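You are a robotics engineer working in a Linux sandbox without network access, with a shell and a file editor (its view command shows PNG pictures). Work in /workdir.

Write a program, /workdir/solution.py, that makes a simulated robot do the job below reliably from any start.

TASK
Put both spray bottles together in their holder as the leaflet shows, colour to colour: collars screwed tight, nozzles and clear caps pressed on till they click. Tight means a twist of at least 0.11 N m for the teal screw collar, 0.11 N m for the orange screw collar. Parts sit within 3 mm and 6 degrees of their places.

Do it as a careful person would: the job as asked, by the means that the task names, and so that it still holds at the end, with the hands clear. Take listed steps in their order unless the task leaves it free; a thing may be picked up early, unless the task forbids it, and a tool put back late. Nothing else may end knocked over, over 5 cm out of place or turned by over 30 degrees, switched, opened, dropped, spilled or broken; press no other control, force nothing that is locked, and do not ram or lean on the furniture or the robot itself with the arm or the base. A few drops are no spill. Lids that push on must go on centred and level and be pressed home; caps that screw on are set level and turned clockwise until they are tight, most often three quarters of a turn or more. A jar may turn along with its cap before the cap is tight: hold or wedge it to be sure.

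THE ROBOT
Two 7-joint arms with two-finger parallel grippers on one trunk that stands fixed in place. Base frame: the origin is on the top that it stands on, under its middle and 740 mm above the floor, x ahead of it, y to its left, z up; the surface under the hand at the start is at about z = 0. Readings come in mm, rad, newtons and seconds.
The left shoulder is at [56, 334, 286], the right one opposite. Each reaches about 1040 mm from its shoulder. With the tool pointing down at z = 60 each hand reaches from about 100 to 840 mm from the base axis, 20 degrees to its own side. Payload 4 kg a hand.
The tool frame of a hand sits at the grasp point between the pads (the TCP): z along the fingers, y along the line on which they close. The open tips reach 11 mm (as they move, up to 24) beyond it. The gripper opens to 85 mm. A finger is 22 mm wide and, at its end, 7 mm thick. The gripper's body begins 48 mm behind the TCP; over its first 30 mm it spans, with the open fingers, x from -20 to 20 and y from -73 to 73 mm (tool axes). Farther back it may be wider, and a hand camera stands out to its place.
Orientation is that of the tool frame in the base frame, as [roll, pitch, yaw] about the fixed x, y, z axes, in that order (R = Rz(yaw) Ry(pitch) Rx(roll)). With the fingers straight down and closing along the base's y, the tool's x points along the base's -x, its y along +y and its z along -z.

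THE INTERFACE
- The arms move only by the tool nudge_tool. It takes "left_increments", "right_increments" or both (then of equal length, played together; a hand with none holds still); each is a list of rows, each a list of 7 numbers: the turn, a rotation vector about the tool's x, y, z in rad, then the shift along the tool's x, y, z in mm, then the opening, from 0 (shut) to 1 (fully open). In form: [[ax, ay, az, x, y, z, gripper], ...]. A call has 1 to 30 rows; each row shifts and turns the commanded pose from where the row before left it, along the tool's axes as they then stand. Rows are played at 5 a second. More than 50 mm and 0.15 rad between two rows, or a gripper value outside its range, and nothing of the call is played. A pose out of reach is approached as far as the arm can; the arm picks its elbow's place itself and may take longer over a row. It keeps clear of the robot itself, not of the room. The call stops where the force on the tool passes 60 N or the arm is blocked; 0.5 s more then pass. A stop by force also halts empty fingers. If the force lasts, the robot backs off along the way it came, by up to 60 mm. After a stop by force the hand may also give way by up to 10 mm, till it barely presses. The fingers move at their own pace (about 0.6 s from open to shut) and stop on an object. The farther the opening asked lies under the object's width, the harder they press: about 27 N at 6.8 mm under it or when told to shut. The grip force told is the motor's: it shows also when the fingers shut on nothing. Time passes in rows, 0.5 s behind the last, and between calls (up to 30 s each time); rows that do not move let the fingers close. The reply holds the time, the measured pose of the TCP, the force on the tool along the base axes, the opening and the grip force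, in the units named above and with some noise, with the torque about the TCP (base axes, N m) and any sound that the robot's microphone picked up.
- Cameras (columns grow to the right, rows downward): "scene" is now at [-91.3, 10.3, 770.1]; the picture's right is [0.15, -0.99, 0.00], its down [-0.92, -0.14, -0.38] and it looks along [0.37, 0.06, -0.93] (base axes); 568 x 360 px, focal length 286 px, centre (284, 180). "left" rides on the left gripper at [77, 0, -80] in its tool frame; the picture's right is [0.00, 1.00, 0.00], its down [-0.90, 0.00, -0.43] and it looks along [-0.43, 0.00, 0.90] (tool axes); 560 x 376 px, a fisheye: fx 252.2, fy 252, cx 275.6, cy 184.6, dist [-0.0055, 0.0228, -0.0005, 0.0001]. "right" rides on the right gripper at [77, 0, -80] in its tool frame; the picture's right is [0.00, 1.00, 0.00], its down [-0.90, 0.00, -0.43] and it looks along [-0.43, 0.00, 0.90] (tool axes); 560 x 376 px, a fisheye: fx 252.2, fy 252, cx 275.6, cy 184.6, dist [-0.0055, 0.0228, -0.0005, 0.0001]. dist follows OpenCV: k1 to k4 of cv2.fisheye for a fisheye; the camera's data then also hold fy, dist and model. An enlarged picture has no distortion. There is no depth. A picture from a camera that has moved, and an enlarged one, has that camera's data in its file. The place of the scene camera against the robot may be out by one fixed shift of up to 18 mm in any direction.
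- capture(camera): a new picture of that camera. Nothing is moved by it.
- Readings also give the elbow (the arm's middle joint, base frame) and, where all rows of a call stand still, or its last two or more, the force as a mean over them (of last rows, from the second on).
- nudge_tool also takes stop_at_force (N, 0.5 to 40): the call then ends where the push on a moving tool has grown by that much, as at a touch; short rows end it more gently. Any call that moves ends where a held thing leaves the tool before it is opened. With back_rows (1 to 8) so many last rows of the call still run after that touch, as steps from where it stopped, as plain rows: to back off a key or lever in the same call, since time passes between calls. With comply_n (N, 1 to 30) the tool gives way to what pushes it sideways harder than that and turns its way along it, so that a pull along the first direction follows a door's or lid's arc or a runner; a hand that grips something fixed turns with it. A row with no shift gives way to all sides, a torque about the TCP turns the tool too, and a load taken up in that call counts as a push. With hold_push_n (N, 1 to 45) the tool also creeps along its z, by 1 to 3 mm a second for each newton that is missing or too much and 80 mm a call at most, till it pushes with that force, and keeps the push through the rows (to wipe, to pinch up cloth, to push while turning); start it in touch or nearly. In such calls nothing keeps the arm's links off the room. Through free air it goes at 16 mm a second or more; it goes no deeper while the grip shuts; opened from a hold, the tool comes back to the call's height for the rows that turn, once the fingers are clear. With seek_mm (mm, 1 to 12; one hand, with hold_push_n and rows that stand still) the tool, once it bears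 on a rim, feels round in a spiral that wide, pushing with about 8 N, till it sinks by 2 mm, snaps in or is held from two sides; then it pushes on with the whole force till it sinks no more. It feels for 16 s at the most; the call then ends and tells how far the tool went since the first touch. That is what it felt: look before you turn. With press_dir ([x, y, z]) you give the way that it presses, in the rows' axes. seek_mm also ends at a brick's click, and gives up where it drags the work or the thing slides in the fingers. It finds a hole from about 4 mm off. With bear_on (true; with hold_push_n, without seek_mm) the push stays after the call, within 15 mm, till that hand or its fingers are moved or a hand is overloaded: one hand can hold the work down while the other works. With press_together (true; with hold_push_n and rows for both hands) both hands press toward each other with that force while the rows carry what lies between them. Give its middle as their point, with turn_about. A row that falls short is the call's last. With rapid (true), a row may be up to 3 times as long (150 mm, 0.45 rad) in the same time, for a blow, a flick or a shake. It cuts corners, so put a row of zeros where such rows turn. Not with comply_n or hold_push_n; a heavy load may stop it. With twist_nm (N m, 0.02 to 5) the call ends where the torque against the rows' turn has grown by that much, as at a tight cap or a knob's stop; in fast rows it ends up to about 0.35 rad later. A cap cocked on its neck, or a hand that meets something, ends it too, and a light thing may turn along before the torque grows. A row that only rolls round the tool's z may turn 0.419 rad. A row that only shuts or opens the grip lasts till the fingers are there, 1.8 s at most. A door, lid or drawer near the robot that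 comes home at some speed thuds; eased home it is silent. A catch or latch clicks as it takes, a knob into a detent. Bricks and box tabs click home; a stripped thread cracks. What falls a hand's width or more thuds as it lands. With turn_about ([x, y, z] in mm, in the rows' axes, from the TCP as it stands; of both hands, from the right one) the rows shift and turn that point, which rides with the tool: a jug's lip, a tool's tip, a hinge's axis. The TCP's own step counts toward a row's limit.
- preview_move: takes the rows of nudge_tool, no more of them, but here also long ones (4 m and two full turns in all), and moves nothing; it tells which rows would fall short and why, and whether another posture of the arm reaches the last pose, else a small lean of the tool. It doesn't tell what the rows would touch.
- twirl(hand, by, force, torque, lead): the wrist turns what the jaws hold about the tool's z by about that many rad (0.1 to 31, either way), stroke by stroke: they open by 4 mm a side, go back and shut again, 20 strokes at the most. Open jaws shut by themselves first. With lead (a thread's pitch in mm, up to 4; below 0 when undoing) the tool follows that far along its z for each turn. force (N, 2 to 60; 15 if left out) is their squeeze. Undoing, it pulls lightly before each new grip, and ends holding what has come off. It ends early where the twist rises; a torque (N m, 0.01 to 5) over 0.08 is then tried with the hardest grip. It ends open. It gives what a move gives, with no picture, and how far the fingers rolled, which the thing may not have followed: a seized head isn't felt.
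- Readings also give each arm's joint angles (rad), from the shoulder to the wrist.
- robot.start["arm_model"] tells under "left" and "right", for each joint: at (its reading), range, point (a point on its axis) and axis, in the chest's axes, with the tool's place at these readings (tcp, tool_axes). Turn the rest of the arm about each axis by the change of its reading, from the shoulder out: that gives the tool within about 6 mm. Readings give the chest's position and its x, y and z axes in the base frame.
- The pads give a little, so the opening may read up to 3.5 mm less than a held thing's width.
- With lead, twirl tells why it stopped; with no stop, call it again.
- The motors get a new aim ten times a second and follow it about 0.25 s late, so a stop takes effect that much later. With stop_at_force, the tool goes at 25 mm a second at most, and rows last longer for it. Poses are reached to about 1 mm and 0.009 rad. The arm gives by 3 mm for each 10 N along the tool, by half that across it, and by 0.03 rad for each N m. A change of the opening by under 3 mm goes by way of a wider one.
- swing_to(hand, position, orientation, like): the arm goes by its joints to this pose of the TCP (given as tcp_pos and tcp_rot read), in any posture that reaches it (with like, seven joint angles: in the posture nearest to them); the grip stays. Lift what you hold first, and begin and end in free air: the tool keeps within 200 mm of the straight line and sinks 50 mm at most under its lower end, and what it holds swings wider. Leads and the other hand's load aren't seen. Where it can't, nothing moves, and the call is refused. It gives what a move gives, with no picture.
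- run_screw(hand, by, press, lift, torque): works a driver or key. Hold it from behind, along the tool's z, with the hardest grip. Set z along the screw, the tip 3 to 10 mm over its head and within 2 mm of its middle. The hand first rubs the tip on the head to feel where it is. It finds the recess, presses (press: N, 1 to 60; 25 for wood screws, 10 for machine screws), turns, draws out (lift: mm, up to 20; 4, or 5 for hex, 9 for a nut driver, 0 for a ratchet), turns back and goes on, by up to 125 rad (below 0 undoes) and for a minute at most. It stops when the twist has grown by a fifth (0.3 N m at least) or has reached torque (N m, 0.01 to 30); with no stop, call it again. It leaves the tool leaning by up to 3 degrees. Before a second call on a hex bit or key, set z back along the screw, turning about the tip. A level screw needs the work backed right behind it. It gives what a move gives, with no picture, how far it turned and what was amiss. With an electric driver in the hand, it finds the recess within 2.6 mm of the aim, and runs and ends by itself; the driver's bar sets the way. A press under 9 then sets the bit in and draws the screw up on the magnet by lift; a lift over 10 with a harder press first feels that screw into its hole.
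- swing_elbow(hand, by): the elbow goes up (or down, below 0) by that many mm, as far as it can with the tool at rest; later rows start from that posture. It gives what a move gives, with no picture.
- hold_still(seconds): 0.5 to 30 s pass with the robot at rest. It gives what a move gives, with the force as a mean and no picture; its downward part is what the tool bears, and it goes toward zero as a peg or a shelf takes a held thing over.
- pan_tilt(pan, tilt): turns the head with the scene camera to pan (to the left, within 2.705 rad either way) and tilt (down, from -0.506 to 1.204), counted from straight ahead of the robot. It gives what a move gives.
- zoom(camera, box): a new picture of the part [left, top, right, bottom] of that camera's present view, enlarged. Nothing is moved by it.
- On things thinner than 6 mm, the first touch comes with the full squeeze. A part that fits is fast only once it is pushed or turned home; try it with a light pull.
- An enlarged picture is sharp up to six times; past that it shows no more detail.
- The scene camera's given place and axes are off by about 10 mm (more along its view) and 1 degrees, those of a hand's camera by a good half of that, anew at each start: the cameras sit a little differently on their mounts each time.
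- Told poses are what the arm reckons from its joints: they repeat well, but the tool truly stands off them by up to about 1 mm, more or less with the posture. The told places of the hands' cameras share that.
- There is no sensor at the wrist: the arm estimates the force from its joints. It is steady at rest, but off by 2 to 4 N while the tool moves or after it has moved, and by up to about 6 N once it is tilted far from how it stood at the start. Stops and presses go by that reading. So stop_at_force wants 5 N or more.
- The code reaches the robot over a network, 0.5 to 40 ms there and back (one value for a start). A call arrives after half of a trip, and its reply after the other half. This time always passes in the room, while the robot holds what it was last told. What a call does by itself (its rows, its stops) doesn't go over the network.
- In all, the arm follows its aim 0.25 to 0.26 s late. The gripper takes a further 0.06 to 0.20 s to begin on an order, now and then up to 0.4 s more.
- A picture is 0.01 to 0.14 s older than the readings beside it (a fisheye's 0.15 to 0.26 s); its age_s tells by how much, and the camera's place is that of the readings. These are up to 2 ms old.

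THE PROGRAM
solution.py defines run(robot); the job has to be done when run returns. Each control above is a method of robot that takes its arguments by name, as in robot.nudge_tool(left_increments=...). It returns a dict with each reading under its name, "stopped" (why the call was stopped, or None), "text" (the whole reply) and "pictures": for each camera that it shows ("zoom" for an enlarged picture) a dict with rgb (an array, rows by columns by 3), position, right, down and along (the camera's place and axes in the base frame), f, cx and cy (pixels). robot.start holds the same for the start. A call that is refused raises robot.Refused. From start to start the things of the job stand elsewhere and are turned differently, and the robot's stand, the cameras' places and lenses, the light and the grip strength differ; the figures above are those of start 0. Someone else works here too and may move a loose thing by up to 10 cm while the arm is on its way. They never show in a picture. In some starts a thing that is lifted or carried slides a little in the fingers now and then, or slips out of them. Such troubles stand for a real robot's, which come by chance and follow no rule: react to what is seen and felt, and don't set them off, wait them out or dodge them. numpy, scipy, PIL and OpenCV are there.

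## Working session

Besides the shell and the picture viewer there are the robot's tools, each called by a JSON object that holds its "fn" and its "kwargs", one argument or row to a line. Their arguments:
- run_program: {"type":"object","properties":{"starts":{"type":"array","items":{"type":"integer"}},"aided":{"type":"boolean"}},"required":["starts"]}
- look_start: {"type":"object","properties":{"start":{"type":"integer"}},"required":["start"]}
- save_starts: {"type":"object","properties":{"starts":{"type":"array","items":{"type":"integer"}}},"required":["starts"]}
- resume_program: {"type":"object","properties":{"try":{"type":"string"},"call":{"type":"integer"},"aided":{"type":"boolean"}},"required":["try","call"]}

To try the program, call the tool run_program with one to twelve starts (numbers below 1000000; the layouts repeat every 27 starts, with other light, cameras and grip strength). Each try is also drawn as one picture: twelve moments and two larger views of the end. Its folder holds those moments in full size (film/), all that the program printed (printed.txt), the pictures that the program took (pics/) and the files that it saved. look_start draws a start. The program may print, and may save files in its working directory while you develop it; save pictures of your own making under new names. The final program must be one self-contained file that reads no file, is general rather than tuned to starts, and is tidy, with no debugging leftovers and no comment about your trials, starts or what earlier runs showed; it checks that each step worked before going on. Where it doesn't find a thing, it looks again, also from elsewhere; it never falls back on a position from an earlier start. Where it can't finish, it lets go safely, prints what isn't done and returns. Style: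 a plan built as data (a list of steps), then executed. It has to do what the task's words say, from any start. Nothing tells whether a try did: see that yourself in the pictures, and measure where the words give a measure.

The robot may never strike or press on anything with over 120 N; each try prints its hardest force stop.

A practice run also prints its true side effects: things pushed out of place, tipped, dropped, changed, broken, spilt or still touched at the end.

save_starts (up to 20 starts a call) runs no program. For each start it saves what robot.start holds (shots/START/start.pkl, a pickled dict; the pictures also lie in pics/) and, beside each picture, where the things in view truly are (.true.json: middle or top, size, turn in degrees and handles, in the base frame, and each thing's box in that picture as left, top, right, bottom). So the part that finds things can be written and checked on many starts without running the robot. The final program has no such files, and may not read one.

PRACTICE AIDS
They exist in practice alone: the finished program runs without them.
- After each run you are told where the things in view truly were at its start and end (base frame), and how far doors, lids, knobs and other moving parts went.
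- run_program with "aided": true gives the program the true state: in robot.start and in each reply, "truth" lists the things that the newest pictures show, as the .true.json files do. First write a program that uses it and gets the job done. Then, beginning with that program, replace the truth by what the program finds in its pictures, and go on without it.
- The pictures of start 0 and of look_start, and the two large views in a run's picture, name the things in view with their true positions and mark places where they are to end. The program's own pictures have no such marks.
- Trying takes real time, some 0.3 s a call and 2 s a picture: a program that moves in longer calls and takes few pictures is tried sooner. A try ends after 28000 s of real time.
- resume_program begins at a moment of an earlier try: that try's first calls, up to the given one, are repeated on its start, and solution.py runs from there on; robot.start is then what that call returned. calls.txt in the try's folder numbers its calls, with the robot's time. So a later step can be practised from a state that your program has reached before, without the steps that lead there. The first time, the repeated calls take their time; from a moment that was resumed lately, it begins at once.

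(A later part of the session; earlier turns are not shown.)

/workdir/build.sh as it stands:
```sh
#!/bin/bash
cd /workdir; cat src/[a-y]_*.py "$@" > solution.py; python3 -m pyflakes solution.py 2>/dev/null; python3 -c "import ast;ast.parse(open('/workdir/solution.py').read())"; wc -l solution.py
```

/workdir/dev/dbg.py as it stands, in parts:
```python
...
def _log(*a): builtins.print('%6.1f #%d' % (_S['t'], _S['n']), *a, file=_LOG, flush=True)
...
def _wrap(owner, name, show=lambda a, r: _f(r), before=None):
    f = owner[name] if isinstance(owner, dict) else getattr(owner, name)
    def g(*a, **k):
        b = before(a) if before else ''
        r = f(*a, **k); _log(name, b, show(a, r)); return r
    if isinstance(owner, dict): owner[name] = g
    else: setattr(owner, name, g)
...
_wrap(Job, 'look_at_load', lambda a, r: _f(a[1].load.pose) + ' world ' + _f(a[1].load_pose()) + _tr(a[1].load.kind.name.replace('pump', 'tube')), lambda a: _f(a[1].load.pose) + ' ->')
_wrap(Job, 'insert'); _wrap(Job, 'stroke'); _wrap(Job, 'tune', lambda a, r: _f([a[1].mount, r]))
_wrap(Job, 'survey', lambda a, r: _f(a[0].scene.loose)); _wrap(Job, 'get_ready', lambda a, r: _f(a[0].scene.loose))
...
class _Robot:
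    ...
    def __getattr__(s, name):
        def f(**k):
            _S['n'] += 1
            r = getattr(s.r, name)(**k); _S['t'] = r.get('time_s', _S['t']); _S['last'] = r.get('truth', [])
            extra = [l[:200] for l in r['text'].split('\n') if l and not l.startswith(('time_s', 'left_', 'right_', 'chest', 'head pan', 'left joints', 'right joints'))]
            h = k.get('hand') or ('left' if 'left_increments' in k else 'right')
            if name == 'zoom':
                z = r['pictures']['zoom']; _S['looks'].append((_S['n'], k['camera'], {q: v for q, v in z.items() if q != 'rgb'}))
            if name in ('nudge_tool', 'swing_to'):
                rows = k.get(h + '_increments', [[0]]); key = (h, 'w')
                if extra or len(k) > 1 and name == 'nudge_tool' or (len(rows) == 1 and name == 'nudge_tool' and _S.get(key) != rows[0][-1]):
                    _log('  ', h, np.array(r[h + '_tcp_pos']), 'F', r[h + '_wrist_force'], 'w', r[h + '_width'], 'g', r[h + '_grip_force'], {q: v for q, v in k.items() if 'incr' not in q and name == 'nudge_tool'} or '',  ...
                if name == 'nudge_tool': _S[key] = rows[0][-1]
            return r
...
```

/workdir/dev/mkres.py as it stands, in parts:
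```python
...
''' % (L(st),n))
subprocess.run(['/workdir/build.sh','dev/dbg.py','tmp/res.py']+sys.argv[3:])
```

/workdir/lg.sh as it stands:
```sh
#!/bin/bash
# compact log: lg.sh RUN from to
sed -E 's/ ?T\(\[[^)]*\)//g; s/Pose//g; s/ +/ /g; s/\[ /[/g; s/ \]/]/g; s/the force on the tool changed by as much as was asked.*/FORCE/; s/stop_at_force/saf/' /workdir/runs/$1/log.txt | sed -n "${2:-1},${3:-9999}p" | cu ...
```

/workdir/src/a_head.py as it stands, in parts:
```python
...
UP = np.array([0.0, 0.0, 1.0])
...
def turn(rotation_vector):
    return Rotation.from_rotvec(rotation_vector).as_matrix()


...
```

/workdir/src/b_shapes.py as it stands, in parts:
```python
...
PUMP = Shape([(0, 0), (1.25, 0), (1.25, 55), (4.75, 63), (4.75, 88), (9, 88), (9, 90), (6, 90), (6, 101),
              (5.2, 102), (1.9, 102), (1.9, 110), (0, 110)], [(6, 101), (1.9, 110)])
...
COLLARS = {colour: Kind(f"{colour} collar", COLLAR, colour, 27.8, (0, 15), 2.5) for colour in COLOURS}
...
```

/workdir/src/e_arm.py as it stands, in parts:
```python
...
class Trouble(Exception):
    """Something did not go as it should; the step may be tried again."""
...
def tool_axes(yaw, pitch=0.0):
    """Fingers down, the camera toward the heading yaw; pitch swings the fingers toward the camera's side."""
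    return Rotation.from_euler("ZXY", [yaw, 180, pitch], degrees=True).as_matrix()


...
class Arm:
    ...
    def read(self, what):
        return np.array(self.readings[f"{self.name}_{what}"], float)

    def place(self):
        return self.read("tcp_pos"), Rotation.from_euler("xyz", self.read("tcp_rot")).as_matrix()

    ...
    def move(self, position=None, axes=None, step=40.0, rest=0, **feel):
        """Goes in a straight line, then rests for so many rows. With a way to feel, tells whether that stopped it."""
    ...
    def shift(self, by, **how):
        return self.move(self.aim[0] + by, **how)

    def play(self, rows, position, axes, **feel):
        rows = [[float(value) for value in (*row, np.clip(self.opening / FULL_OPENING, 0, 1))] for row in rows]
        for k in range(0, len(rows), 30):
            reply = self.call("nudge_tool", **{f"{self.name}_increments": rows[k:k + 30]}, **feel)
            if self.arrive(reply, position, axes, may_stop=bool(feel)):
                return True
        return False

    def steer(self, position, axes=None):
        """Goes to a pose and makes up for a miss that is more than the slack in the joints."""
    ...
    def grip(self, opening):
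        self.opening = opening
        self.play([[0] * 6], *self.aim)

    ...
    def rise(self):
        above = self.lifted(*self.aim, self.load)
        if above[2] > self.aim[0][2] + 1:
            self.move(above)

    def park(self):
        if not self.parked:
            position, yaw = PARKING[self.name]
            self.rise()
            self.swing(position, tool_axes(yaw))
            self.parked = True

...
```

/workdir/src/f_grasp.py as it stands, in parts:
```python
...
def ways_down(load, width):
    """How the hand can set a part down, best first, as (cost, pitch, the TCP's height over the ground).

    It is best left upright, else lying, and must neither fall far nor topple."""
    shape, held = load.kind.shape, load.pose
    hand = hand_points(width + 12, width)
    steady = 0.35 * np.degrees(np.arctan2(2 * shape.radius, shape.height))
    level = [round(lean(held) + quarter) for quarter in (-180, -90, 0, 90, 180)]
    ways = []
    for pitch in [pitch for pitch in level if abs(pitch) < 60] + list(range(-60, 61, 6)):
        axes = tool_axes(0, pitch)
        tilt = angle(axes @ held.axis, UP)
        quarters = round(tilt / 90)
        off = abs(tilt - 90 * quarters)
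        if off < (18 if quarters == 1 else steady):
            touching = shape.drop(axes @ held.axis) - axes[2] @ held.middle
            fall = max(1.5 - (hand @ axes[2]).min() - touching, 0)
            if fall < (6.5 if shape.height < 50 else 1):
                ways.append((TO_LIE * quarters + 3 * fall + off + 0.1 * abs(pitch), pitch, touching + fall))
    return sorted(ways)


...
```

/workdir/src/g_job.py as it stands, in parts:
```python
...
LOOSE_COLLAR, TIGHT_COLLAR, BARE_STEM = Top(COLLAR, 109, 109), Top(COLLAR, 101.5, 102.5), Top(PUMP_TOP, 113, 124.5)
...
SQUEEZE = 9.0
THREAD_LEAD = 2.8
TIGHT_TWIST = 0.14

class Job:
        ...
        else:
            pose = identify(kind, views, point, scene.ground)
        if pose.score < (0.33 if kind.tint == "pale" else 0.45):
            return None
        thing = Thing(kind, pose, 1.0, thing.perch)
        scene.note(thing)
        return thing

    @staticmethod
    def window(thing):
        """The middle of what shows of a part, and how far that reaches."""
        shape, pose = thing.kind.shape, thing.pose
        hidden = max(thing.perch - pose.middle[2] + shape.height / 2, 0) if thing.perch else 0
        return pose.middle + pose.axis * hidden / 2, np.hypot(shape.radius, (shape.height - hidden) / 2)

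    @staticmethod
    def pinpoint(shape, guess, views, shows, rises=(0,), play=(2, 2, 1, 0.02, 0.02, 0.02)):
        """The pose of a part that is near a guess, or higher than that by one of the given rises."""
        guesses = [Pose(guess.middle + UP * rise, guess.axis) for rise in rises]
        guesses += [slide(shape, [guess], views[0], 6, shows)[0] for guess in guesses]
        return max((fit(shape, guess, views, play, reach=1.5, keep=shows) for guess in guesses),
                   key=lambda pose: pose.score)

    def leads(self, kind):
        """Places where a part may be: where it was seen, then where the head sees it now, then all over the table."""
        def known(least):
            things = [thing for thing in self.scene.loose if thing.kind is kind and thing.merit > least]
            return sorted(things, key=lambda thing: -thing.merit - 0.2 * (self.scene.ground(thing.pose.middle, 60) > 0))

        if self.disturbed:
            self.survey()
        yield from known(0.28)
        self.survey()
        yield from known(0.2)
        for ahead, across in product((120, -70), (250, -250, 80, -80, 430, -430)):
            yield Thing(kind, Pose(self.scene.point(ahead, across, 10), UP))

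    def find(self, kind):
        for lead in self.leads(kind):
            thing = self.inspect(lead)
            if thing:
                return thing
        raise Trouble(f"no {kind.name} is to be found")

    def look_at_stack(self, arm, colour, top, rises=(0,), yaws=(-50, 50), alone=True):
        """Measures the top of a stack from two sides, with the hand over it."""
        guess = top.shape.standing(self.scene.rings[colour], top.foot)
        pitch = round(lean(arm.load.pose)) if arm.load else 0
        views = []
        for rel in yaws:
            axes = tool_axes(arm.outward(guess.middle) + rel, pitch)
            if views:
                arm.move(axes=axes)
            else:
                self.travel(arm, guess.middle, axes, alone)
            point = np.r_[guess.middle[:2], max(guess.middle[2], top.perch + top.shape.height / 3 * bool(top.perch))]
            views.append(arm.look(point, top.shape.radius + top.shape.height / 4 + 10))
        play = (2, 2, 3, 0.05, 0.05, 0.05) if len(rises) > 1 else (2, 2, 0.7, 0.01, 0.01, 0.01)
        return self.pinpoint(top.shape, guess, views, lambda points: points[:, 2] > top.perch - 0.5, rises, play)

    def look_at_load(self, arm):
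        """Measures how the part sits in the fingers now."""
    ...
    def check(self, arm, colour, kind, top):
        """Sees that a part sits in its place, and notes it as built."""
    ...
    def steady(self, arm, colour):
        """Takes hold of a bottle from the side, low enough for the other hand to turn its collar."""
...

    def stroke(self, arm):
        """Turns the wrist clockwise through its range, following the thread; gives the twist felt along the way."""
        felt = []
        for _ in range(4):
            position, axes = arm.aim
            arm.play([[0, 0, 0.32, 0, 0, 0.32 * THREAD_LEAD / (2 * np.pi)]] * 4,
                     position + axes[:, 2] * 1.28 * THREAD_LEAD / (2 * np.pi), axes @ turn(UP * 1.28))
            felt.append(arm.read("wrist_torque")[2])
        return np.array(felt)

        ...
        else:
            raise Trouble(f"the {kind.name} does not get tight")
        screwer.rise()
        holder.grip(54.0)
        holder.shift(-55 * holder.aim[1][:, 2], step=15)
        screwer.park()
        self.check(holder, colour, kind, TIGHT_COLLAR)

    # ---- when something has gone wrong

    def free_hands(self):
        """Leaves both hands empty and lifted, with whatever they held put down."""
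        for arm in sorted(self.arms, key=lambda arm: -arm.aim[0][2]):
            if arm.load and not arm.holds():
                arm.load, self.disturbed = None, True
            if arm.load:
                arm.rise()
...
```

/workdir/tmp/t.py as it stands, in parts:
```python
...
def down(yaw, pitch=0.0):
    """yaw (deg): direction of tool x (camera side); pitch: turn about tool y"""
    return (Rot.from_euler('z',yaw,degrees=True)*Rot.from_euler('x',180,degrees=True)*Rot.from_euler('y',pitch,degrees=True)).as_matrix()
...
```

```bash
cd /workdir && python3 - <<'E'
p='src/g_job.py'; s=open(p).read()
old=s[s.index("    def stroke(self, arm):"):s.index("    # ---- when something has gone wrong")]
new='''    @staticmethod
    def stroke(arm, rows, **feel):
        """Turns the wrist clockwise (below 0: back), following the thread; tells whether the twist stopped it."""
        position, axes = arm.aim
        roll = np.copysign(0.32, rows)
        sink = roll * THREAD_LEAD / (2 * np.pi)
        return arm.play([[0, 0, roll, 0, 0, sink]] * abs(rows), position + axes[:, 2] * sink * abs(rows),
                        axes @ turn(UP * roll * abs(rows)), **feel)

    def screw(self, arm, kind, place):
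        """Turns a collar, stroke by stroke, till it has twice borne the twist that makes it tight."""
        start, outward = np.r_[place[:2], 129], arm.outward(place)
        arm.opening, stops = kind.width + 9, 0
        for _ in range(9):
            arm.move(axes=tool_axes(outward))
            arm.move(axes=tool_axes(outward + 147))
            arm.steer(start)
            arm.grip(kind.width - SQUEEZE)
            if abs(arm.read("width") - kind.width) > 3:
                raise Trouble(f"the fingers missed the {kind.name}")
            stops += self.stroke(arm, 16, twist_nm=TIGHT_TWIST)
            arm.grip(kind.width + 9)
            if stops == 2:
                return
        raise Trouble(f"the {kind.name} does not get tight")

    def tighten(self, colour):
        """One hand holds the bottle while the other screws its collar down."""
        kind = COLLARS[colour]
        holder, screwer = self.arms[::1 if (self.scene.rings[colour] - self.scene.origin)[1] > 0 else -1]
        self.steady(holder, colour)
        try:
            yaws = (-holder.side * 60, -holder.side * 140)
            collar = self.look_at_stack(screwer, colour, LOOSE_COLLAR, rises=(0, -3.5, -7), yaws=yaws, alone=False)
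            if collar.score < 0.3:
                raise Trouble(f"the {kind.name} is not on its bottle")
            self.screw(screwer, kind, collar.middle)
        finally:
            screwer.grip(kind.width + 9)
            screwer.rise()
            holder.grip(54.0)
            holder.shift(-55 * holder.aim[1][:, 2], step=15)
            screwer.park()
        self.check(holder, colour, kind, TIGHT_COLLAR)

'''
s=s.replace(old,new).replace("TIGHT_TWIST = 0.14","TIGHT_TWIST = 0.16")
open(p,'w').write(s)
p='dev/dbg.py'; s=open(p).read()
s=s.replace("_wrap(Job, 'insert'); _wrap(Job, 'stroke'); ","_wrap(Job, 'insert'); ")
s=s.replace("""            extra = [""","""            for t in _S['last']:
                seen = _S['truth'].setdefault(t['name'], []); c = np.array(t['centre'])
                if c[2] < 60 and all(np.linalg.norm(c - o) > 4 for o in seen):
                    if _S['n'] > 12: _log('NEWPOS', t['name'], c, t.get('tilt'), t.get('yaw'))
                    seen.append(c)
            extra = [""")
open(p,'w').write(s)
p='src/f_grasp.py'; s=open(p).read()
s=s.replace("    steady = 0.35 * np.degrees(np.arctan2(2 * shape.radius, shape.height))\n","    steady = 0 if shape is PUMP else 0.35 * np.degrees(np.arctan2(2 * shape.radius, shape.height))\n")
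open(p,'w').write(s)
E
./build.sh dev/dbg.py
```

```text
1405 solution.py
```

{"fn": "run_program", "kwargs": {
  "starts": [0,2,3,4,5,6,7,8],
  "aided": true
}}

```text
start 0: the program ran to its end; ended at 933 s after 639 calls; force stops 0; side effects: none; picture: runs/022_start0/film.png
truly, at the start (base frame, mm): teal spray bottle middle [151.0, -36.0, 17.0], turned 97.0 degrees; pump with dip tube middle [365.0, -155.0, 68.0], turned -90.0 degrees; orange spray bottle middle [347.0, 405.0, 58.0], turned 104.0 degrees; pump with dip tube middle [365.0, 345.0, 68.0], turned -90.0 degrees; teal screw collar middle [376.0, -13.0, 20.0], turned 79.0 degrees; black spray nozzle middle [282.0, -327.0, 7.0], turned 129.0 degrees; clear dust cap middle [276.0, -195.0, 24.0], turned -80.0 degrees; orange screw collar middle [463.0, -16.0, 20.0], turned 148.0 degrees; black spray nozzle middle [418.0, 129.0, 16.0], turned -48.0 degrees; clear dust cap middle [211.0, 96.0, 24.0], turned 6.0 degrees; spray bottle leaflet middle [651.0, 17.0, 133.0], turned -93.0 degrees; spray project board middle [365.0, 95.0, 51.0], turned -90.0 degrees; bottle holder middle [290.0, 95.0, 23.0], turned -90.0 degrees; orange sock middle [579.0, 562.0, 4.0], its own corners (two of the hem, then the upper outer ends) [[437.0, 599.0, 5.0], [571.0, 497.0, 5.0], [731.0, 569.0, 6.0], [704.0, 620.0, 7.0]], the middle of its top edge [550.0, 567.0, 1.0], 100% lying open
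truly, at the end (base frame, mm): teal spray bottle middle [291.0, 141.0, 64.0], turned -4.0 degrees; pump with dip tube middle [291.0, 52.0, 80.0], turned -13.0 degrees; orange spray bottle middle [291.0, 51.0, 64.0], turned 116.0 degrees; pump with dip tube middle [291.0, 141.0, 80.0], turned -82.0 degrees; teal screw collar middle [291.0, 141.0, 114.0], turned 112.0 degrees; black spray nozzle middle [291.0, 52.0, 135.0], turned -119.0 degrees; clear dust cap middle [291.0, 51.0, 133.0], turned -59.0 degrees; orange screw collar middle [291.0, 51.0, 113.0], turned -19.0 degrees; black spray nozzle middle [291.0, 141.0, 135.0], turned -7.0 degrees; clear dust cap middle [291.0, 141.0, 135.0], turned 18.0 degrees; teal tea towel middle [306.0, 607.0, 9.0], its own corners [[204.0, 729.0, 1.0], [216.0, 485.0, 1.0], [396.0, 482.0, 2.0], [406.0, 727.0, 1.0]], 53% lying open
stand the teal bottle in the teal ring: the left arm has no way there (it found no way there; nothing moved)
Both spray bottles are put together.

start 2: the program ran to its end; ended at 716 s after 511 calls; force stops 3, the hardest at 93 N; side effects: none; picture: runs/022_start2/film.png
truly, at the start (base frame, mm): teal spray bottle middle [419.0, -86.0, 58.0], turned -172.0 degrees; pump with dip tube middle [365.0, -155.0, 68.0], turned -90.0 degrees; orange spray bottle middle [420.0, 426.0, 58.0], turned 83.0 degrees; pump with dip tube middle [365.0, 345.0, 68.0], turned -90.0 degrees; teal screw collar middle [160.0, 330.0, 11.0], turned 179.0 degrees; black spray nozzle middle [425.0, -138.0, 16.0], turned -121.0 degrees; clear dust cap middle [444.0, -186.0, 24.0], turned -8.0 degrees; orange screw collar middle [270.0, -116.0, 20.0], turned 150.0 degrees; black spray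 nozzle middle [134.0, 241.0, 7.0], turned -26.0 degrees; clear dust cap middle [224.0, 122.0, 24.0], turned -10.0 degrees; bottle holder middle [290.0, 95.0, 23.0], turned -90.0 degrees; spray project board middle [365.0, 95.0, 51.0], turned -90.0 degrees; orange sock middle [579.0, 562.0, 4.0], its own corners (two of the hem, then the upper outer ends) [[437.0, 599.0, 5.0], [571.0, 497.0, 5.0], [731.0, 569.0, 6.0], [704.0, 620.0, 7.0]], the middle of its top edge [550.0, 567.0, 1.0], 100% lying open; orange sock middle [579.0, 650.0, 4.0], its own corners (two of the hem, then the upper outer ends) [[437.0, 687.0, 5.0], [571.0, 585.0, 5.0], [731.0, 657.0, 6.0], [704.0, 708.0, 7.0]], the middle of its top edge [550.0, 655.0, 1.0], 100% lying open; teal tea towel middle [306.0, 607.0, 9.0], its own corners [[204.0, 729.0, 1.0], [216.0, 485.0, 1.0], [396.0, 482.0, 2.0], [406.0, 727.0, 1.0]], 53% lying open; spray bottle leaflet middle [657.0, 172.0, 133.0], turned -94.0 degrees
truly, at the end (base frame, mm): teal spray bottle middle [290.0, 141.0, 64.0], turned -91.0 degrees; pump with dip tube middle [347.0, 22.0, 27.0], turned -19.0 degrees; orange spray bottle middle [369.0, 46.0, 26.0], turned -43.0 degrees; pump with dip tube middle [291.0, 141.0, 80.0], turned -85.0 degrees; teal screw collar middle [290.0, 141.0, 113.0], turned -69.0 degrees; clear dust cap middle [290.0, 141.0, 133.0], turned 90.0 degrees; orange screw collar middle [447.0, 193.0, 20.0], turned 153.0 degrees; black spray nozzle middle [134.0, 241.0, 7.0], turned -26.0 degrees; clear dust cap middle [224.0, 122.0, 24.0], turned -10.0 degrees; teal tea towel middle [306.0, 607.0, 9.0], its own corners [[204.0, 729.0, 1.0], [216.0, 485.0, 1.0], [396.0, 482.0, 2.0], [406.0, 727.0, 1.0]], 53% lying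 open
set the teal collar on the teal bottle: the teal collar does not go home
set the orange collar on the orange bottle: the orange stack is not as it should be
set the orange collar on the orange bottle: the right arm fell short (stopped in row 5 (right hand): the force on the tool passed its limit at 60 N (the readings are from after the stop); the commanded pose is now the measured one)
set the orange collar on the orange bottle: the right arm fell short (stopped in row 5 (right hand): the force on the tool passed its limit at 93 N (the readings are from after the stop); the commanded pose is now the measured one)
set the orange collar on the orange bottle: the right arm fell short (stopped in row 5 (right hand): the force on the tool passed its limit at 79 N (the readings are from after the stop); the commanded pose is now the measured one)
set the orange collar on the orange bottle: the orange collar is no longer where it was
Not done: set the orange collar on the orange bottle; screw the orange collar tight; press a nozzle onto the orange bottle; press a cap onto the orange bottle

start 3: the program ran to its end; ended at 930 s after 659 calls; force stops 0; side effects: none; picture: runs/022_start3/film.png
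truly, at the start (base frame, mm): teal spray bottle middle [409.0, 70.0, 58.0], turned -136.0 degrees; pump with dip tube middle [315.0, -155.0, 68.0], turned -90.0 degrees; orange spray bottle middle [393.0, 166.0, 58.0], turned 158.0 degrees; pump with dip tube middle [315.0, 345.0, 68.0], turned -90.0 degrees; teal screw collar middle [185.0, 347.0, 20.0], turned 24.0 degrees; black spray nozzle middle [364.0, -85.0, 16.0], turned 28.0 degrees; clear dust cap middle [218.0, -310.0, 15.0], turned -75.0 degrees; orange screw collar middle [255.0, -100.0, 20.0], turned -164.0 degrees; black spray nozzle middle [359.0, 314.0, 16.0], turned -63.0 degrees; clear dust cap middle [241.0, 322.0, 24.0], turned -129.0 degrees; spray project board middle [315.0, 95.0, 51.0], turned -90.0 degrees; bottle holder middle [240.0, 95.0, 23.0], turned -90.0 degrees; spray bottle leaflet middle [603.0, 130.0, 133.0], turned -85.0 degrees; orange sock middle [529.0, 562.0, 4.0], its own corners (two of the hem, then the upper outer ends) [[388.0, 599.0, 5.0], [521.0, 496.0, 5.0], [681.0, 569.0, 6.0], [654.0, 619.0, 7.0]], the middle of its top edge [501.0, 567.0, 1.0], 100% lying open; orange sock middle [529.0, 650.0, 4.0], its own corners (two of the hem, then the upper outer ends) [[388.0, 687.0, 5.0], [521.0, 584.0, 5.0], [681.0, 657.0, 6.0], [654.0, 707.0, 7.0]], the middle of its top edge [501.0, 655.0, 1.0], 100% lying open; teal tea towel middle [257.0, 607.0, 9.0], its own corners [[155.0, 729.0, 1.0], [166.0, 485.0, 1.0], [346.0, 482.0, 2.0], [357.0, 727.0, 1.0]], 53% lying open
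truly, at the end (base frame, mm): teal spray bottle middle [240.0, 139.0, 64.0], turned -62.0 degrees; pump with dip tube middle [240.0, 49.0, 80.0], turned -8.0 degrees; orange spray bottle middle [240.0, 50.0, 64.0], turned 180.0 degrees; pump with dip tube middle [239.0, 138.0, 80.0], turned -86.0 degrees; teal screw collar middle [369.0, 106.0, 20.0], turned -59.0 degrees; black spray nozzle middle [364.0, -85.0, 16.0], turned 28.0 degrees; clear dust cap middle [240.0, 50.0, 133.0], turned 41.0 degrees; orange screw collar middle [240.0, 50.0, 113.0], turned 22.0 degrees; black spray nozzle middle [240.0, 49.0, 135.0], turned -73.0 degrees; clear dust cap middle [241.0, 322.0, 24.0], turned -129.0 degrees; teal tea towel middle [257.0, 607.0, 9.0], its own corners [[155.0, 729.0, 1.0], [166.0, 485.0, 1.0], [346.0, 482.0, 2.0], [357.0, 727.0, 1.0]], 53% lying open
set the teal collar on the teal bottle: the teal collar is no longer where it was
set the teal collar on the teal bottle: the teal collar does not go home
set the teal collar on the teal bottle: the teal collar does not go home
set the teal collar on the teal bottle: the teal collar does not go home
set the teal collar on the teal bottle: the teal collar does not go home
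Not done: set the teal collar on the teal bottle; screw the teal collar tight; press a nozzle onto the teal bottle; press a cap onto the teal bottle

start 4: the program ran to its end; ended at 486 s after 363 calls; force stops 13, the hardest at 87 N; side effects: ms bottle teal is still touched; ms collar teal is still touched; picture: runs/022_start4/film.png
truly, at the start (base frame, mm): teal spray bottle middle [393.0, -150.0, 58.0], turned 152.0 degrees; pump with dip tube middle [315.0, -305.0, 68.0], turned -90.0 degrees; orange spray bottle middle [354.0, 55.0, 58.0], turned 60.0 degrees; pump with dip tube middle [315.0, 195.0, 68.0], turned -90.0 degrees; teal screw collar middle [295.0, 115.0, 20.0], turned -109.0 degrees; black spray nozzle middle [183.0, -198.0, 16.0], turned 122.0 degrees; clear dust cap middle [296.0, -456.0, 15.0], turned 109.0 degrees; orange screw collar middle [379.0, -11.0, 20.0], turned 159.0 degrees; black spray nozzle middle [375.0, 126.0, 16.0], turned -53.0 degrees; clear dust cap middle [325.0, -9.0, 24.0], turned 33.0 degrees; spray bottle leaflet middle [603.0, -13.0, 133.0], turned -87.0 degrees; spray project board middle [315.0, -55.0, 51.0], turned -90.0 degrees; bottle holder middle [240.0, -55.0, 23.0], turned -90.0 degrees
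truly, at the end (base frame, mm): teal spray bottle middle [366.0, -106.0, 59.0], turned 157.0 degrees; pump with dip tube middle [241.0, -100.0, 80.0], turned 12.0 degrees; orange spray bottle middle [240.0, -99.0, 64.0], turned 102.0 degrees; pump with dip tube middle [367.0, -106.0, 75.0], turned -129.0 degrees; teal screw collar middle [370.0, -104.0, 115.0], turned -118.0 degrees; black spray nozzle middle [183.0, -198.0, 16.0], turned 122.0 degrees; clear dust cap middle [296.0, -456.0, 15.0], turned 109.0 degrees; orange screw collar middle [379.0, -11.0, 20.0], turned 159.0 degrees; black spray nozzle middle [375.0, 126.0, 16.0], turned -53.0 degrees; clear dust cap middle [325.0, -9.0, 24.0], turned 33.0 degrees; spray project board middle [315.0, -55.0, 51.0], turned -90.0 degrees; bottle holder middle [240.0, -54.0, 23.0], turned -90.0 degrees; spray bottle leaflet middle [603.0, -13.0, 133.0], turned -87.0 degrees; teal tea towel middle [257.0, 457.0, 9.0], its own corners [[154.0, 579.0, 1.0], [166.0, 335.0, 1.0], [346.0, 332.0, 2.0], [356.0, 577.0, 1.0]], 53% lying open
e measured one)
set the orange collar on the orange bottle: the right arm fell short (stopped in row 4 (right hand): the force on the tool passed its limit at 60 N (the readings are from after the stop); the commanded pose is now the measured one)
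set the orange collar on the orange bottle: the right arm fell short (stopped in row 4 (right hand): the force on the tool passed its limit at 60 N (the readings are from after the stop); the commanded pose is now the measured one)
set the orange collar on the orange bottle: the right arm fell short (stopped in row 5 (right hand): the force on the tool passed its limit at 87 N (the readings are from after the stop); the commanded pose is now the measured one)
set the orange collar on the orange bottle: the right arm fell short (stopped in row 4 (right hand): the force on the tool passed its limit at 60 N (the readings are from after the stop); the commanded pose is now the measured one)
set the orange collar on the orange bottle: the right arm fell short (stopped in row 4 (right hand): the force on the tool passed its limit at 60 N (the readings are from after the stop); the commanded pose is now the measured one)
clear the hands: the right arm fell short (stopped in row 4 (right hand): the force on the tool passed its limit at 60 N (the readings are from after the stop); the commanded pose is now the measured one)
clear the hands: the right arm fell short (stopped in row 5 (right hand): the force on the tool passed its limit at 63 N (the readings are from after the stop); the commanded pose is now the measured one)
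clear the hands: the right arm fell short (stopped in row 5 (right hand): the force on the tool passed its limit at 77 N (the readings are from after the stop); the commanded pose is now the measured one)
clear the hands: the right arm fell short (stopped in row 5 (right hand): the force on the tool passed its limit at 62 N (the readings are from after the stop); the commanded pose is now the measured one)
clear the hands: the right arm fell short (stopped in row 5 (right hand): the force on the tool passed its limit at 65 N (the readings are from after the stop); the commanded pose is now the measured one)
Not done: set the teal collar on the teal bottle; screw the teal collar tight; set the orange collar on the orange bottle; screw the orange collar tight; press a nozzle onto the teal bottle; press a nozzle onto the orange bottle; press a cap onto the teal bottle; press a cap onto the orange bottle

start 5: the program ran to its end; ended at 1055 s after 794 calls; force stops 0; side effects: none; picture: runs/022_start5/film.png
truly, at the start (base frame, mm): teal spray bottle middle [218.0, -145.0, 58.0], turned 166.0 degrees; pump with dip tube middle [365.0, -305.0, 68.0], turned -90.0 degrees; orange spray bottle middle [368.0, -137.0, 58.0], turned -62.0 degrees; pump with dip tube middle [365.0, 195.0, 68.0], turned -90.0 degrees; teal screw collar middle [217.0, 177.0, 20.0], turned 153.0 degrees; black spray nozzle middle [264.0, -349.0, 16.0], turned 14.0 degrees; clear dust cap middle [437.0, -129.0, 24.0], turned 11.0 degrees; orange screw collar middle [372.0, -8.0, 20.0], turned -179.0 degrees; black spray nozzle middle [127.0, 95.0, 7.0], turned -56.0 degrees; clear dust cap middle [344.0, 259.0, 24.0], turned 168.0 degrees; spray bottle leaflet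 middle [652.0, -125.0, 133.0], turned -90.0 degrees; spray project board middle [365.0, -55.0, 51.0], turned -90.0 degrees; bottle holder middle [290.0, -55.0, 23.0], turned -90.0 degrees; orange sock middle [579.0, 412.0, 4.0], its own corners (two of the hem, then the upper outer ends) [[438.0, 449.0, 5.0], [571.0, 346.0, 5.0], [731.0, 419.0, 6.0], [704.0, 469.0, 7.0]], the middle of its top edge [551.0, 417.0, 1.0], 100% lying open; teal tea towel middle [307.0, 457.0, 9.0], its own corners [[205.0, 579.0, 1.0], [216.0, 335.0, 1.0], [396.0, 332.0, 2.0], [407.0, 577.0, 1.0]], 53% lying open
truly, at the end (base frame, mm): teal spray bottle middle [289.0, -10.0, 64.0], turned -133.0 degrees; pump with dip tube middle [288.0, -101.0, 80.0], turned 5.0 degrees; orange spray bottle middle [290.0, -101.0, 64.0], turned 4.0 degrees; pump with dip tube middle [288.0, -11.0, 80.0], turned -62.0 degrees; teal screw collar middle [278.0, 115.0, 20.0], turned -122.0 degrees; black spray nozzle middle [264.0, -349.0, 16.0], turned 14.0 degrees; clear dust cap middle [437.0, -129.0, 24.0], turned 11.0 degrees; orange screw collar middle [419.0, -24.0, 20.0], turned 171.0 degrees; black spray nozzle middle [127.0, 95.0, 7.0], turned -56.0 degrees; clear dust cap middle [344.0, 259.0, 24.0], turned 168.0 degrees; teal tea towel middle [307.0, 457.0, 9.0], its own corners [[205.0, 579.0, 1.0], [216.0, 335.0, 1.0], [396.0, 332.0, 2.0], [407.0, 577.0, 1.0]], 53% lying open
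set the teal collar on the teal bottle: the teal collar does not go home
set the teal collar on the teal bottle: the teal collar does not go home
set the teal collar on the teal bottle: the teal collar does not go home
set the teal collar on the teal bottle: the teal collar does not go home
set the teal collar on the teal bottle: the teal collar does not go home
set the orange collar on the orange bottle: the orange collar does not go home
set the orange collar on the orange bottle: the orange collar does not go home
set the orange collar on the orange bottle: the orange collar does not go home
set the orange collar on the orange bottle: the orange collar does not go home
set the orange collar on the orange bottle: the orange collar does not go home
Not done: set the teal collar on the teal bottle; screw the teal collar tight; set the orange collar on the orange bottle; screw the orange collar tight; press a nozzle onto the teal bottle; press a nozzle onto the orange bottle; press a cap onto the teal bottle; press a cap onto the orange bottle

start 6: the program ran to its end; ended at 1117 s after 812 calls; force stops 9, the hardest at 83 N; side effects: ms hood0 is still touched; ms collar orange is still touched; picture: runs/022_start6/film.png
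truly, at the start (base frame, mm): teal spray bottle middle [342.0, -270.0, 58.0], turned -177.0 degrees; pump with dip tube middle [315.0, -205.0, 68.0], turned -90.0 degrees; orange spray bottle middle [383.0, 350.0, 58.0], turned 161.0 degrees; pump with dip tube middle [315.0, 295.0, 68.0], turned -90.0 degrees; teal screw collar middle [413.0, -63.0, 20.0], turned -88.0 degrees; black spray nozzle middle [336.0, 44.0, 16.0], turned -178.0 degrees; clear dust cap middle [188.0, -284.0, 24.0], turned 161.0 degrees; orange screw collar middle [368.0, -124.0, 20.0], turned 146.0 degrees; black spray nozzle middle [413.0, 223.0, 16.0], turned -9.0 degrees; clear dust cap middle [190.0, 200.0, 24.0], turned -126.0 degrees; spray bottle leaflet middle [585.0, 54.0, 133.0], turned -89.0 degrees; spray project board middle [315.0, 45.0, 51.0], turned -90.0 degrees; bottle holder middle [240.0, 45.0, 23.0], turned -90.0 degrees
truly, at the end (base frame, mm): teal spray bottle middle [241.0, 91.0, 64.0], turned -60.0 degrees; pump with dip tube middle [378.0, 63.0, 74.0], turned -44.0 degrees; orange spray bottle middle [377.0, 63.0, 59.0], turned 95.0 degrees; pump with dip tube middle [241.0, 91.0, 80.0], turned -78.0 degrees; teal screw collar middle [241.0, 91.0, 112.0], turned 117.0 degrees; black spray nozzle middle [241.0, 91.0, 135.0], turned -122.0 degrees; clear dust cap middle [375.0, 60.0, 143.0], turned -111.0 degrees; orange screw collar middle [379.0, 65.0, 109.0], turned 165.0 degrees; black spray nozzle middle [379.0, 65.0, 129.0], turned -31.0 degrees; clear dust cap middle [241.0, 91.0, 133.0], turned -97.0 degrees; spray project board middle [315.0, 45.0, 51.0], turned -90.0 degrees; bottle holder middle [240.0, 45.0, 23.0], turned -90.0 degrees; spray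 bottle leaflet middle [585.0, 54.0, 133.0], turned -89.0 degrees; teal tea towel middle [256.0, 557.0, 9.0], its own corners [[154.0, 679.0, 1.0], [166.0, 435.0, 1.0], [346.0, 432.0, 2.0], [356.0, 677.0, 1.0]], 53% lying open
set the orange collar on the orange bottle: the orange collar does not go home
set the orange collar on the orange bottle: the orange collar does not go home
set the orange collar on the orange bottle: the orange collar does not go home
press a cap onto the orange bottle: the orange stack is not as it should be
press a cap onto the orange bottle: the right arm fell short (stopped in row 5 (right hand): the force on the tool passed its limit at 67 N (the readings are from after the stop); the commanded pose is now the measured one)
press a cap onto the orange bottle: the right arm fell short (stopped in row 5 (right hand): the force on the tool passed its limit at 76 N (the readings are from after the stop); the commanded pose is now the measured one)
press a cap onto the orange bottle: the right arm fell short (stopped in row 5 (right hand): the force on the tool passed its limit at 66 N (the readings are from after the stop); the commanded pose is now the measured one)
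press a cap onto the orange bottle: the right arm fell short (stopped in row 4 (right hand): the force on the tool passed its limit at 60 N (the readings are from after the stop); the commanded pose is now the measured one)
clear the hands: the right arm fell short (stopped in row 5 (right hand): the force on the tool passed its limit at 69 N (the readings are from after the stop); the commanded pose is now the measured one)
clear the hands: the right arm fell short (stopped in row 5 (right hand): the force on the tool passed its limit at 70 N (the readings are from after the stop); the commanded pose is now the measured one)
clear the hands: the right arm fell short (stopped in row 5 (right hand): the force on the tool passed its limit at 83 N (the readings are from after the stop); the commanded pose is now the measured one)
clear the hands: the right arm fell short (stopped in row 5 (right hand): the force on the tool passed its limit at 60 N (the readings are from after the stop); the commanded pose is now the measured one)
clear the hands: the right arm fell short (stopped in row 5 (right hand): the force on the tool passed its limit at 60 N (the readings are from after the stop); the commanded pose is now the measured one)
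Not done: press a cap onto the orange bottle

start 7: the program ran to its end; ended at 772 s after 549 calls; force stops 0; side effects: ms nozzle0 is still touched; picture: runs/022_start7/film.png
truly, at the start (base frame, mm): teal spray bottle middle [447.0, -10.0, 58.0], turned 166.0 degrees; pump with dip tube middle [365.0, -255.0, 68.0], turned -90.0 degrees; orange spray bottle middle [408.0, 71.0, 58.0], turned 174.0 degrees; pump with dip tube middle [365.0, 245.0, 68.0], turned -90.0 degrees; teal screw collar middle [444.0, -119.0, 20.0], turned -135.0 degrees; black spray nozzle middle [286.0, -376.0, 7.0], turned -4.0 degrees; clear dust cap middle [316.0, -132.0, 24.0], turned 44.0 degrees; orange screw collar middle [424.0, -446.0, 11.0], turned 135.0 degrees; black spray nozzle middle [415.0, 273.0, 16.0], turned -99.0 degrees; clear dust cap middle [400.0, 339.0, 24.0], turned 134.0 degrees; spray project board middle [365.0, -5.0, 51.0], turned -90.0 degrees; bottle holder middle [290.0, -5.0, 23.0], turned -90.0 degrees; spray bottle leaflet middle [667.0, 33.0, 133.0], turned -91.0 degrees; teal tea towel middle [306.0, 507.0, 9.0], its own corners [[204.0, 629.0, 1.0], [216.0, 385.0, 1.0], [396.0, 382.0, 2.0], [406.0, 627.0, 1.0]], 53% lying open; orange sock middle [579.0, 462.0, 4.0], its own corners (two of the hem, then the upper outer ends) [[438.0, 499.0, 5.0], [571.0, 397.0, 5.0], [731.0, 469.0, 6.0], [704.0, 520.0, 7.0]], the middle of its top edge [550.0, 467.0, 1.0], 100% lying open
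truly, at the end (base frame, mm): teal spray bottle middle [289.0, 40.0, 64.0], turned -131.0 degrees; pump with dip tube middle [289.0, -49.0, 80.0], turned -4.0 degrees; orange spray bottle middle [289.0, -49.0, 64.0], turned -130.0 degrees; pump with dip tube middle [289.0, 39.0, 80.0], turned -85.0 degrees; teal screw collar middle [289.0, 40.0, 112.0], turned 89.0 degrees; black spray nozzle middle [286.0, -376.0, 188.0], turned -4.0 degrees; clear dust cap middle [316.0, -132.0, 24.0], turned 44.0 degrees; orange screw collar middle [289.0, -49.0, 113.0], turned 23.0 degrees; black spray nozzle middle [289.0, 39.0, 135.0], turned -80.0 degrees; clear dust cap middle [400.0, 339.0, 24.0], turned 134.0 degrees; teal tea towel middle [306.0, 507.0, 9.0], its own corners [[204.0, 629.0, 1.0], [216.0, 385.0, 1.0], [396.0, 382.0, 2.0], [406.0, 627.0, 1.0]], 53% lying open; bottle holder middle [290.0, -5.0, 23.0], turned -90.0 degrees; spray project board middle [365.0, -5.0, 51.0], turned -90.0 degrees
press a nozzle onto the orange bottle: the right arm has no way there (it found no way there; nothing moved)
press a nozzle onto the orange bottle: the right arm has no way there (it found no way there; nothing moved)
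press a nozzle onto the orange bottle: the right arm has no way there (it found no way there; nothing moved)
press a nozzle onto the orange bottle: the right arm has no way there (it found no way there; nothing moved)
press a nozzle onto the orange bottle: the right arm has no way there (it found no way there; nothing moved)
press a cap onto the teal bottle: the right arm has no way there (it found no way there; nothing moved)
press a cap onto the teal bottle: the right arm has no way there (it found no way there; nothing moved)
press a cap onto the teal bottle: the right arm has no way there (it found no way there; nothing moved)
press a cap onto the teal bottle: the right arm has no way there (it found no way there; nothing moved)
press a cap onto the teal bottle: the right arm has no way there (it found no way there; nothing moved)
clear the hands: the right arm has no way there (it found no way there; nothing moved)
clear the hands: the right arm has no way there (it found no way there; nothing moved)
clear the hands: the right arm has no way there (it found no way there; nothing moved)
clear the hands: the right arm has no way there (it found no way there; nothing moved)
clear the hands: the right arm has no way there (it found no way there; nothing moved)
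Not done: press a nozzle onto the orange bottle; press a cap onto the teal bottle; press a cap onto the orange bottle

start 8: the program ran to its end; ended at 986 s after 682 calls; force stops 0; side effects: none; picture: runs/022_start8/film.png
truly, at the start (base frame, mm): teal spray bottle middle [234.0, -233.0, 58.0], turned -125.0 degrees; pump with dip tube middle [365.0, -255.0, 68.0], turned -90.0 degrees; orange spray bottle middle [220.0, 352.0, 58.0], turned -178.0 degrees; pump with dip tube middle [365.0, 245.0, 68.0], turned -90.0 degrees; teal screw collar middle [394.0, -60.0, 20.0], turned 145.0 degrees; black spray nozzle middle [198.0, 24.0, 7.0], turned 3.0 degrees; clear dust cap middle [195.0, -56.0, 15.0], turned 64.0 degrees; orange screw collar middle [393.0, -169.0, 20.0], turned -55.0 degrees; black spray nozzle middle [440.0, 107.0, 16.0], turned 10.0 degrees; clear dust cap middle [415.0, -11.0, 24.0], turned -170.0 degrees; spray bottle leaflet middle [661.0, -17.0, 133.0], turned -88.0 degrees; spray project board middle [365.0, -5.0, 51.0], turned -90.0 degrees; bottle holder middle [290.0, -5.0, 23.0], turned -90.0 degrees; teal tea towel middle [307.0, 507.0, 9.0], its own corners [[205.0, 629.0, 1.0], [216.0, 385.0, 1.0], [396.0, 382.0, 2.0], [407.0, 627.0, 1.0]], 53% lying open; orange sock middle [579.0, 462.0, 4.0], its own corners (two of the hem, then the upper outer ends) [[438.0, 499.0, 5.0], [571.0, 396.0, 5.0], [731.0, 469.0, 6.0], [704.0, 519.0, 7.0]], the middle of its top edge [551.0, 467.0, 1.0], 100% lying open
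truly, at the end (base frame, mm): teal spray bottle middle [290.0, 40.0, 64.0], turned -54.0 degrees; pump with dip tube middle [289.0, -47.0, 80.0], turned -4.0 degrees; orange spray bottle middle [290.0, -49.0, 64.0], turned -55.0 degrees; pump with dip tube middle [290.0, 41.0, 80.0], turned -76.0 degrees; teal screw collar middle [290.0, 40.0, 113.0], turned -2.0 degrees; black spray nozzle middle [198.0, 24.0, 7.0], turned 3.0 degrees; clear dust cap middle [195.0, -56.0, 15.0], turned 64.0 degrees; orange screw collar middle [280.0, -175.0, 20.0], turned 82.0 degrees; black spray nozzle middle [290.0, 41.0, 135.0], turned 73.0 degrees; clear dust cap middle [290.0, 40.0, 133.0], turned -107.0 degrees; teal tea towel middle [307.0, 507.0, 9.0], its own corners [[205.0, 629.0, 1.0], [216.0, 385.0, 1.0], [396.0, 382.0, 2.0], [407.0, 627.0, 1.0]], 53% lying open
set the orange collar on the orange bottle: the orange collar does not go home
set the orange collar on the orange bottle: the orange collar does not go home
set the orange collar on the orange bottle: the orange collar is no longer where it was
set the orange collar on the orange bottle: the orange collar does not go home
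set the orange collar on the orange bottle: the orange collar does not go home
Not done: set the orange collar on the orange bottle; screw the orange collar tight; press a nozzle onto the orange bottle; press a cap onto the orange bottle
```

```bash
cd /workdir; for s in 5 ; do ./lg.sh 022_start$s 1 999 150 | awk '/STEP set the teal collar/{f=1} f' | head -34; done; grep -h NEWPOS runs/022_start*/log.txt | wc -l; grep -h "END" runs/022_start*/log.txt
```

```text
 270.4 #187 === STEP set the teal collar on the teal bottle real 392
 286.7 #195 inspect teal collar ([217.92 176.2 19.35] t1.6 h12 s0.67) m0.43 -> teal collar ([218.15 175.95 20.] t0.0 h-40 s0.79) m1.00
 286.7 #195 choose_grasp Grasp(right [222.98 174.66 35.28] x[0.97 -0.26 -0.] z[-0. 0. -1.] o45 c29)
 297.6 #200 lastlook ([217.23 176.66 20.] t0.0 h-30 s0.71) shift [-0.92 0.71 0.]
 301.2 #203 right [221.7 175.5 35.2] F [-1.2, -0.6, -0.5] w 44.8 g 0.1 {'saf': 8} 
 302.8 #204 right [221.7 175.5 35.] F [-2.2, -0.3, -0.5] w 27.4 g 25.5 
 310.5 #211 look_at_stack right teal Top124.0 ([287.59 -10.6 123.99] t0.1 h-0 s0.82)
 310.5 #212 look_at_load ([-4.66 0. 14.98] t179.8 h-0 s0.71) -> ([-4.67 -0. 14.12] t178.8 h-0 s0.54) world ([290.77 -15.39 191.57] t1.1 h109 s0.54)
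 315.3 #215 right [286.5 -4.8 138.7] F [-0.9, -0.6, -0.2] w 27.4 g 25.6 {'saf': 7} ["stopped in row 10 (right hand): FORCE
 315.3 #215 insert False
 326.1 #223 look_at_stack right teal Top124.0 ([287.43 -10.71 123.89] t0.1 h2 s0.75)
 326.1 #224 look_at_load ([-4.67 -0. 14.12] t178.8 h-0 s0.54) -> ([-4.68 -0. 13.98] t178.1 h-0 s0.49) world ([290.81 -15.22 191.65] t1.0 h109 s0.49)
 330.9 #227 right [286.8 -5.5 138.7] F [-0.6, -1.3, -0.5] w 27.4 g 25.5 {'saf': 7} ["stopped in row 10 (right hand): FORCE
 330.9 #227 insert False
 343.1 #235 look_at_stack right teal Top124.0 ([287.77 -11.02 124.04] t0.0 h45 s0.84)
 343.1 #236 look_at_load ([-4.68 -0. 13.98] t178.1 h-0 s0.49) -> ([-4.69 -0. 14.07] t177.9 h-0 s0.56) world ([291.02 -15.27 190.97] t0.1 h91 s0.56)
 347.9 #239 right [287.2 -6.9 138.6] F [-0.8, -2.0, 1.1] w 27.4 g 25.4 {'saf': 7} ["stopped in row 10 (right hand): FORCE
 347.9 #239 insert False
 348.8 #240 PRINT set the teal collar on the teal bottle: the teal collar does not go home
 350.7 #243 look_at_load ([-4.69 -0. 14.07] t177.9 h-0 s0.56) -> ([-4.75 0.22 15.14] t177.2 h-0 s0.51) world ([288.21 -11.6 190.19] t0.6 h95 s0.51)
 350.7 #243 choose_grasp Grasp(right [279.73 114.24 35.27] x[0.5 0.87 0.] z[0. -0. -1.] o45 c10)
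 350.7 #243 choose_resting_place [[281.28 117.88 35.42] [0.02 0.05 -1.] ([279.73 114.24 20.] t0.0 h0 s0.00)]
 356.0 #246 NEWPOS teal screw collar [279. 114. 32.] 3 -129.0
 357.7 #247 NEWPOS teal screw collar [280. 114. 21.] 3 -129.0
 357.7 #247 right [281.7 117.6 36.1] F [-1.7, 0.6, -0.8] w 27.4 g 25.7 {'saf': 6} 
 358.8 #248 right [281.7 117.6 36.2] F [-1.7, 0.6, -1.0] w 39.5 g 0.1 
 374.2 #258 inspect teal collar ([279.73 114.24 20.] t0.0 h0 s0.00) m2.00 -> teal collar ([281.2 113.65 20.] t0.0 h38 s0.73) m1.00
 374.2 #258 choose_grasp Grasp(left [281.2 113.65 35.27] x[0.71 -0.71 -0.] z[-0. -0. -1.] o45 c6)
 380.0 #262 lastlook ([281.34 113.4 20.] t0.0 h5 s0.70) shift [0.15 -0.26 0.]
 383.6 #265 left [281.4 113.5 35.] F [-0.1, 1.1, 0.0] w 45.2 g 0.1 {'saf': 8} 
 385.3 #266 left [281.4 113.5 35.] F [0.9, 1.1, -0.2] w 27.7 g 25.5 
 393.6 #273 look_at_stack left teal Top124.0 ([289.53 -11.27 123.65] t0.1 h-170 s0.80)
 393.6 #274 look_at_load ([0.06 0. 15.] t179.9 h-180 s0.70) -> ([0.04 0. 14.31] t179.9 h180 s0.45) world ([289.78 -10.73 191.49] t0.3 h157 s0.45)
 398.3 #277 left [290.4 -11. 138.4] F [-1.4, 0.1, 1.8] w 27.7 g 25.7 {'saf': 7} ["stopped in row 10 (left hand): FORCE
60
 933.1 #639 END real 1678
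 716.2 #511 END real 1242
 929.6 #659 END real 1521
 485.9 #363 END real 848
1054.8 #794 END real 1655
1117.1 #812 END real 1989
 770.0 #549 END real 1464
 985.6 #682 END real 1577
```

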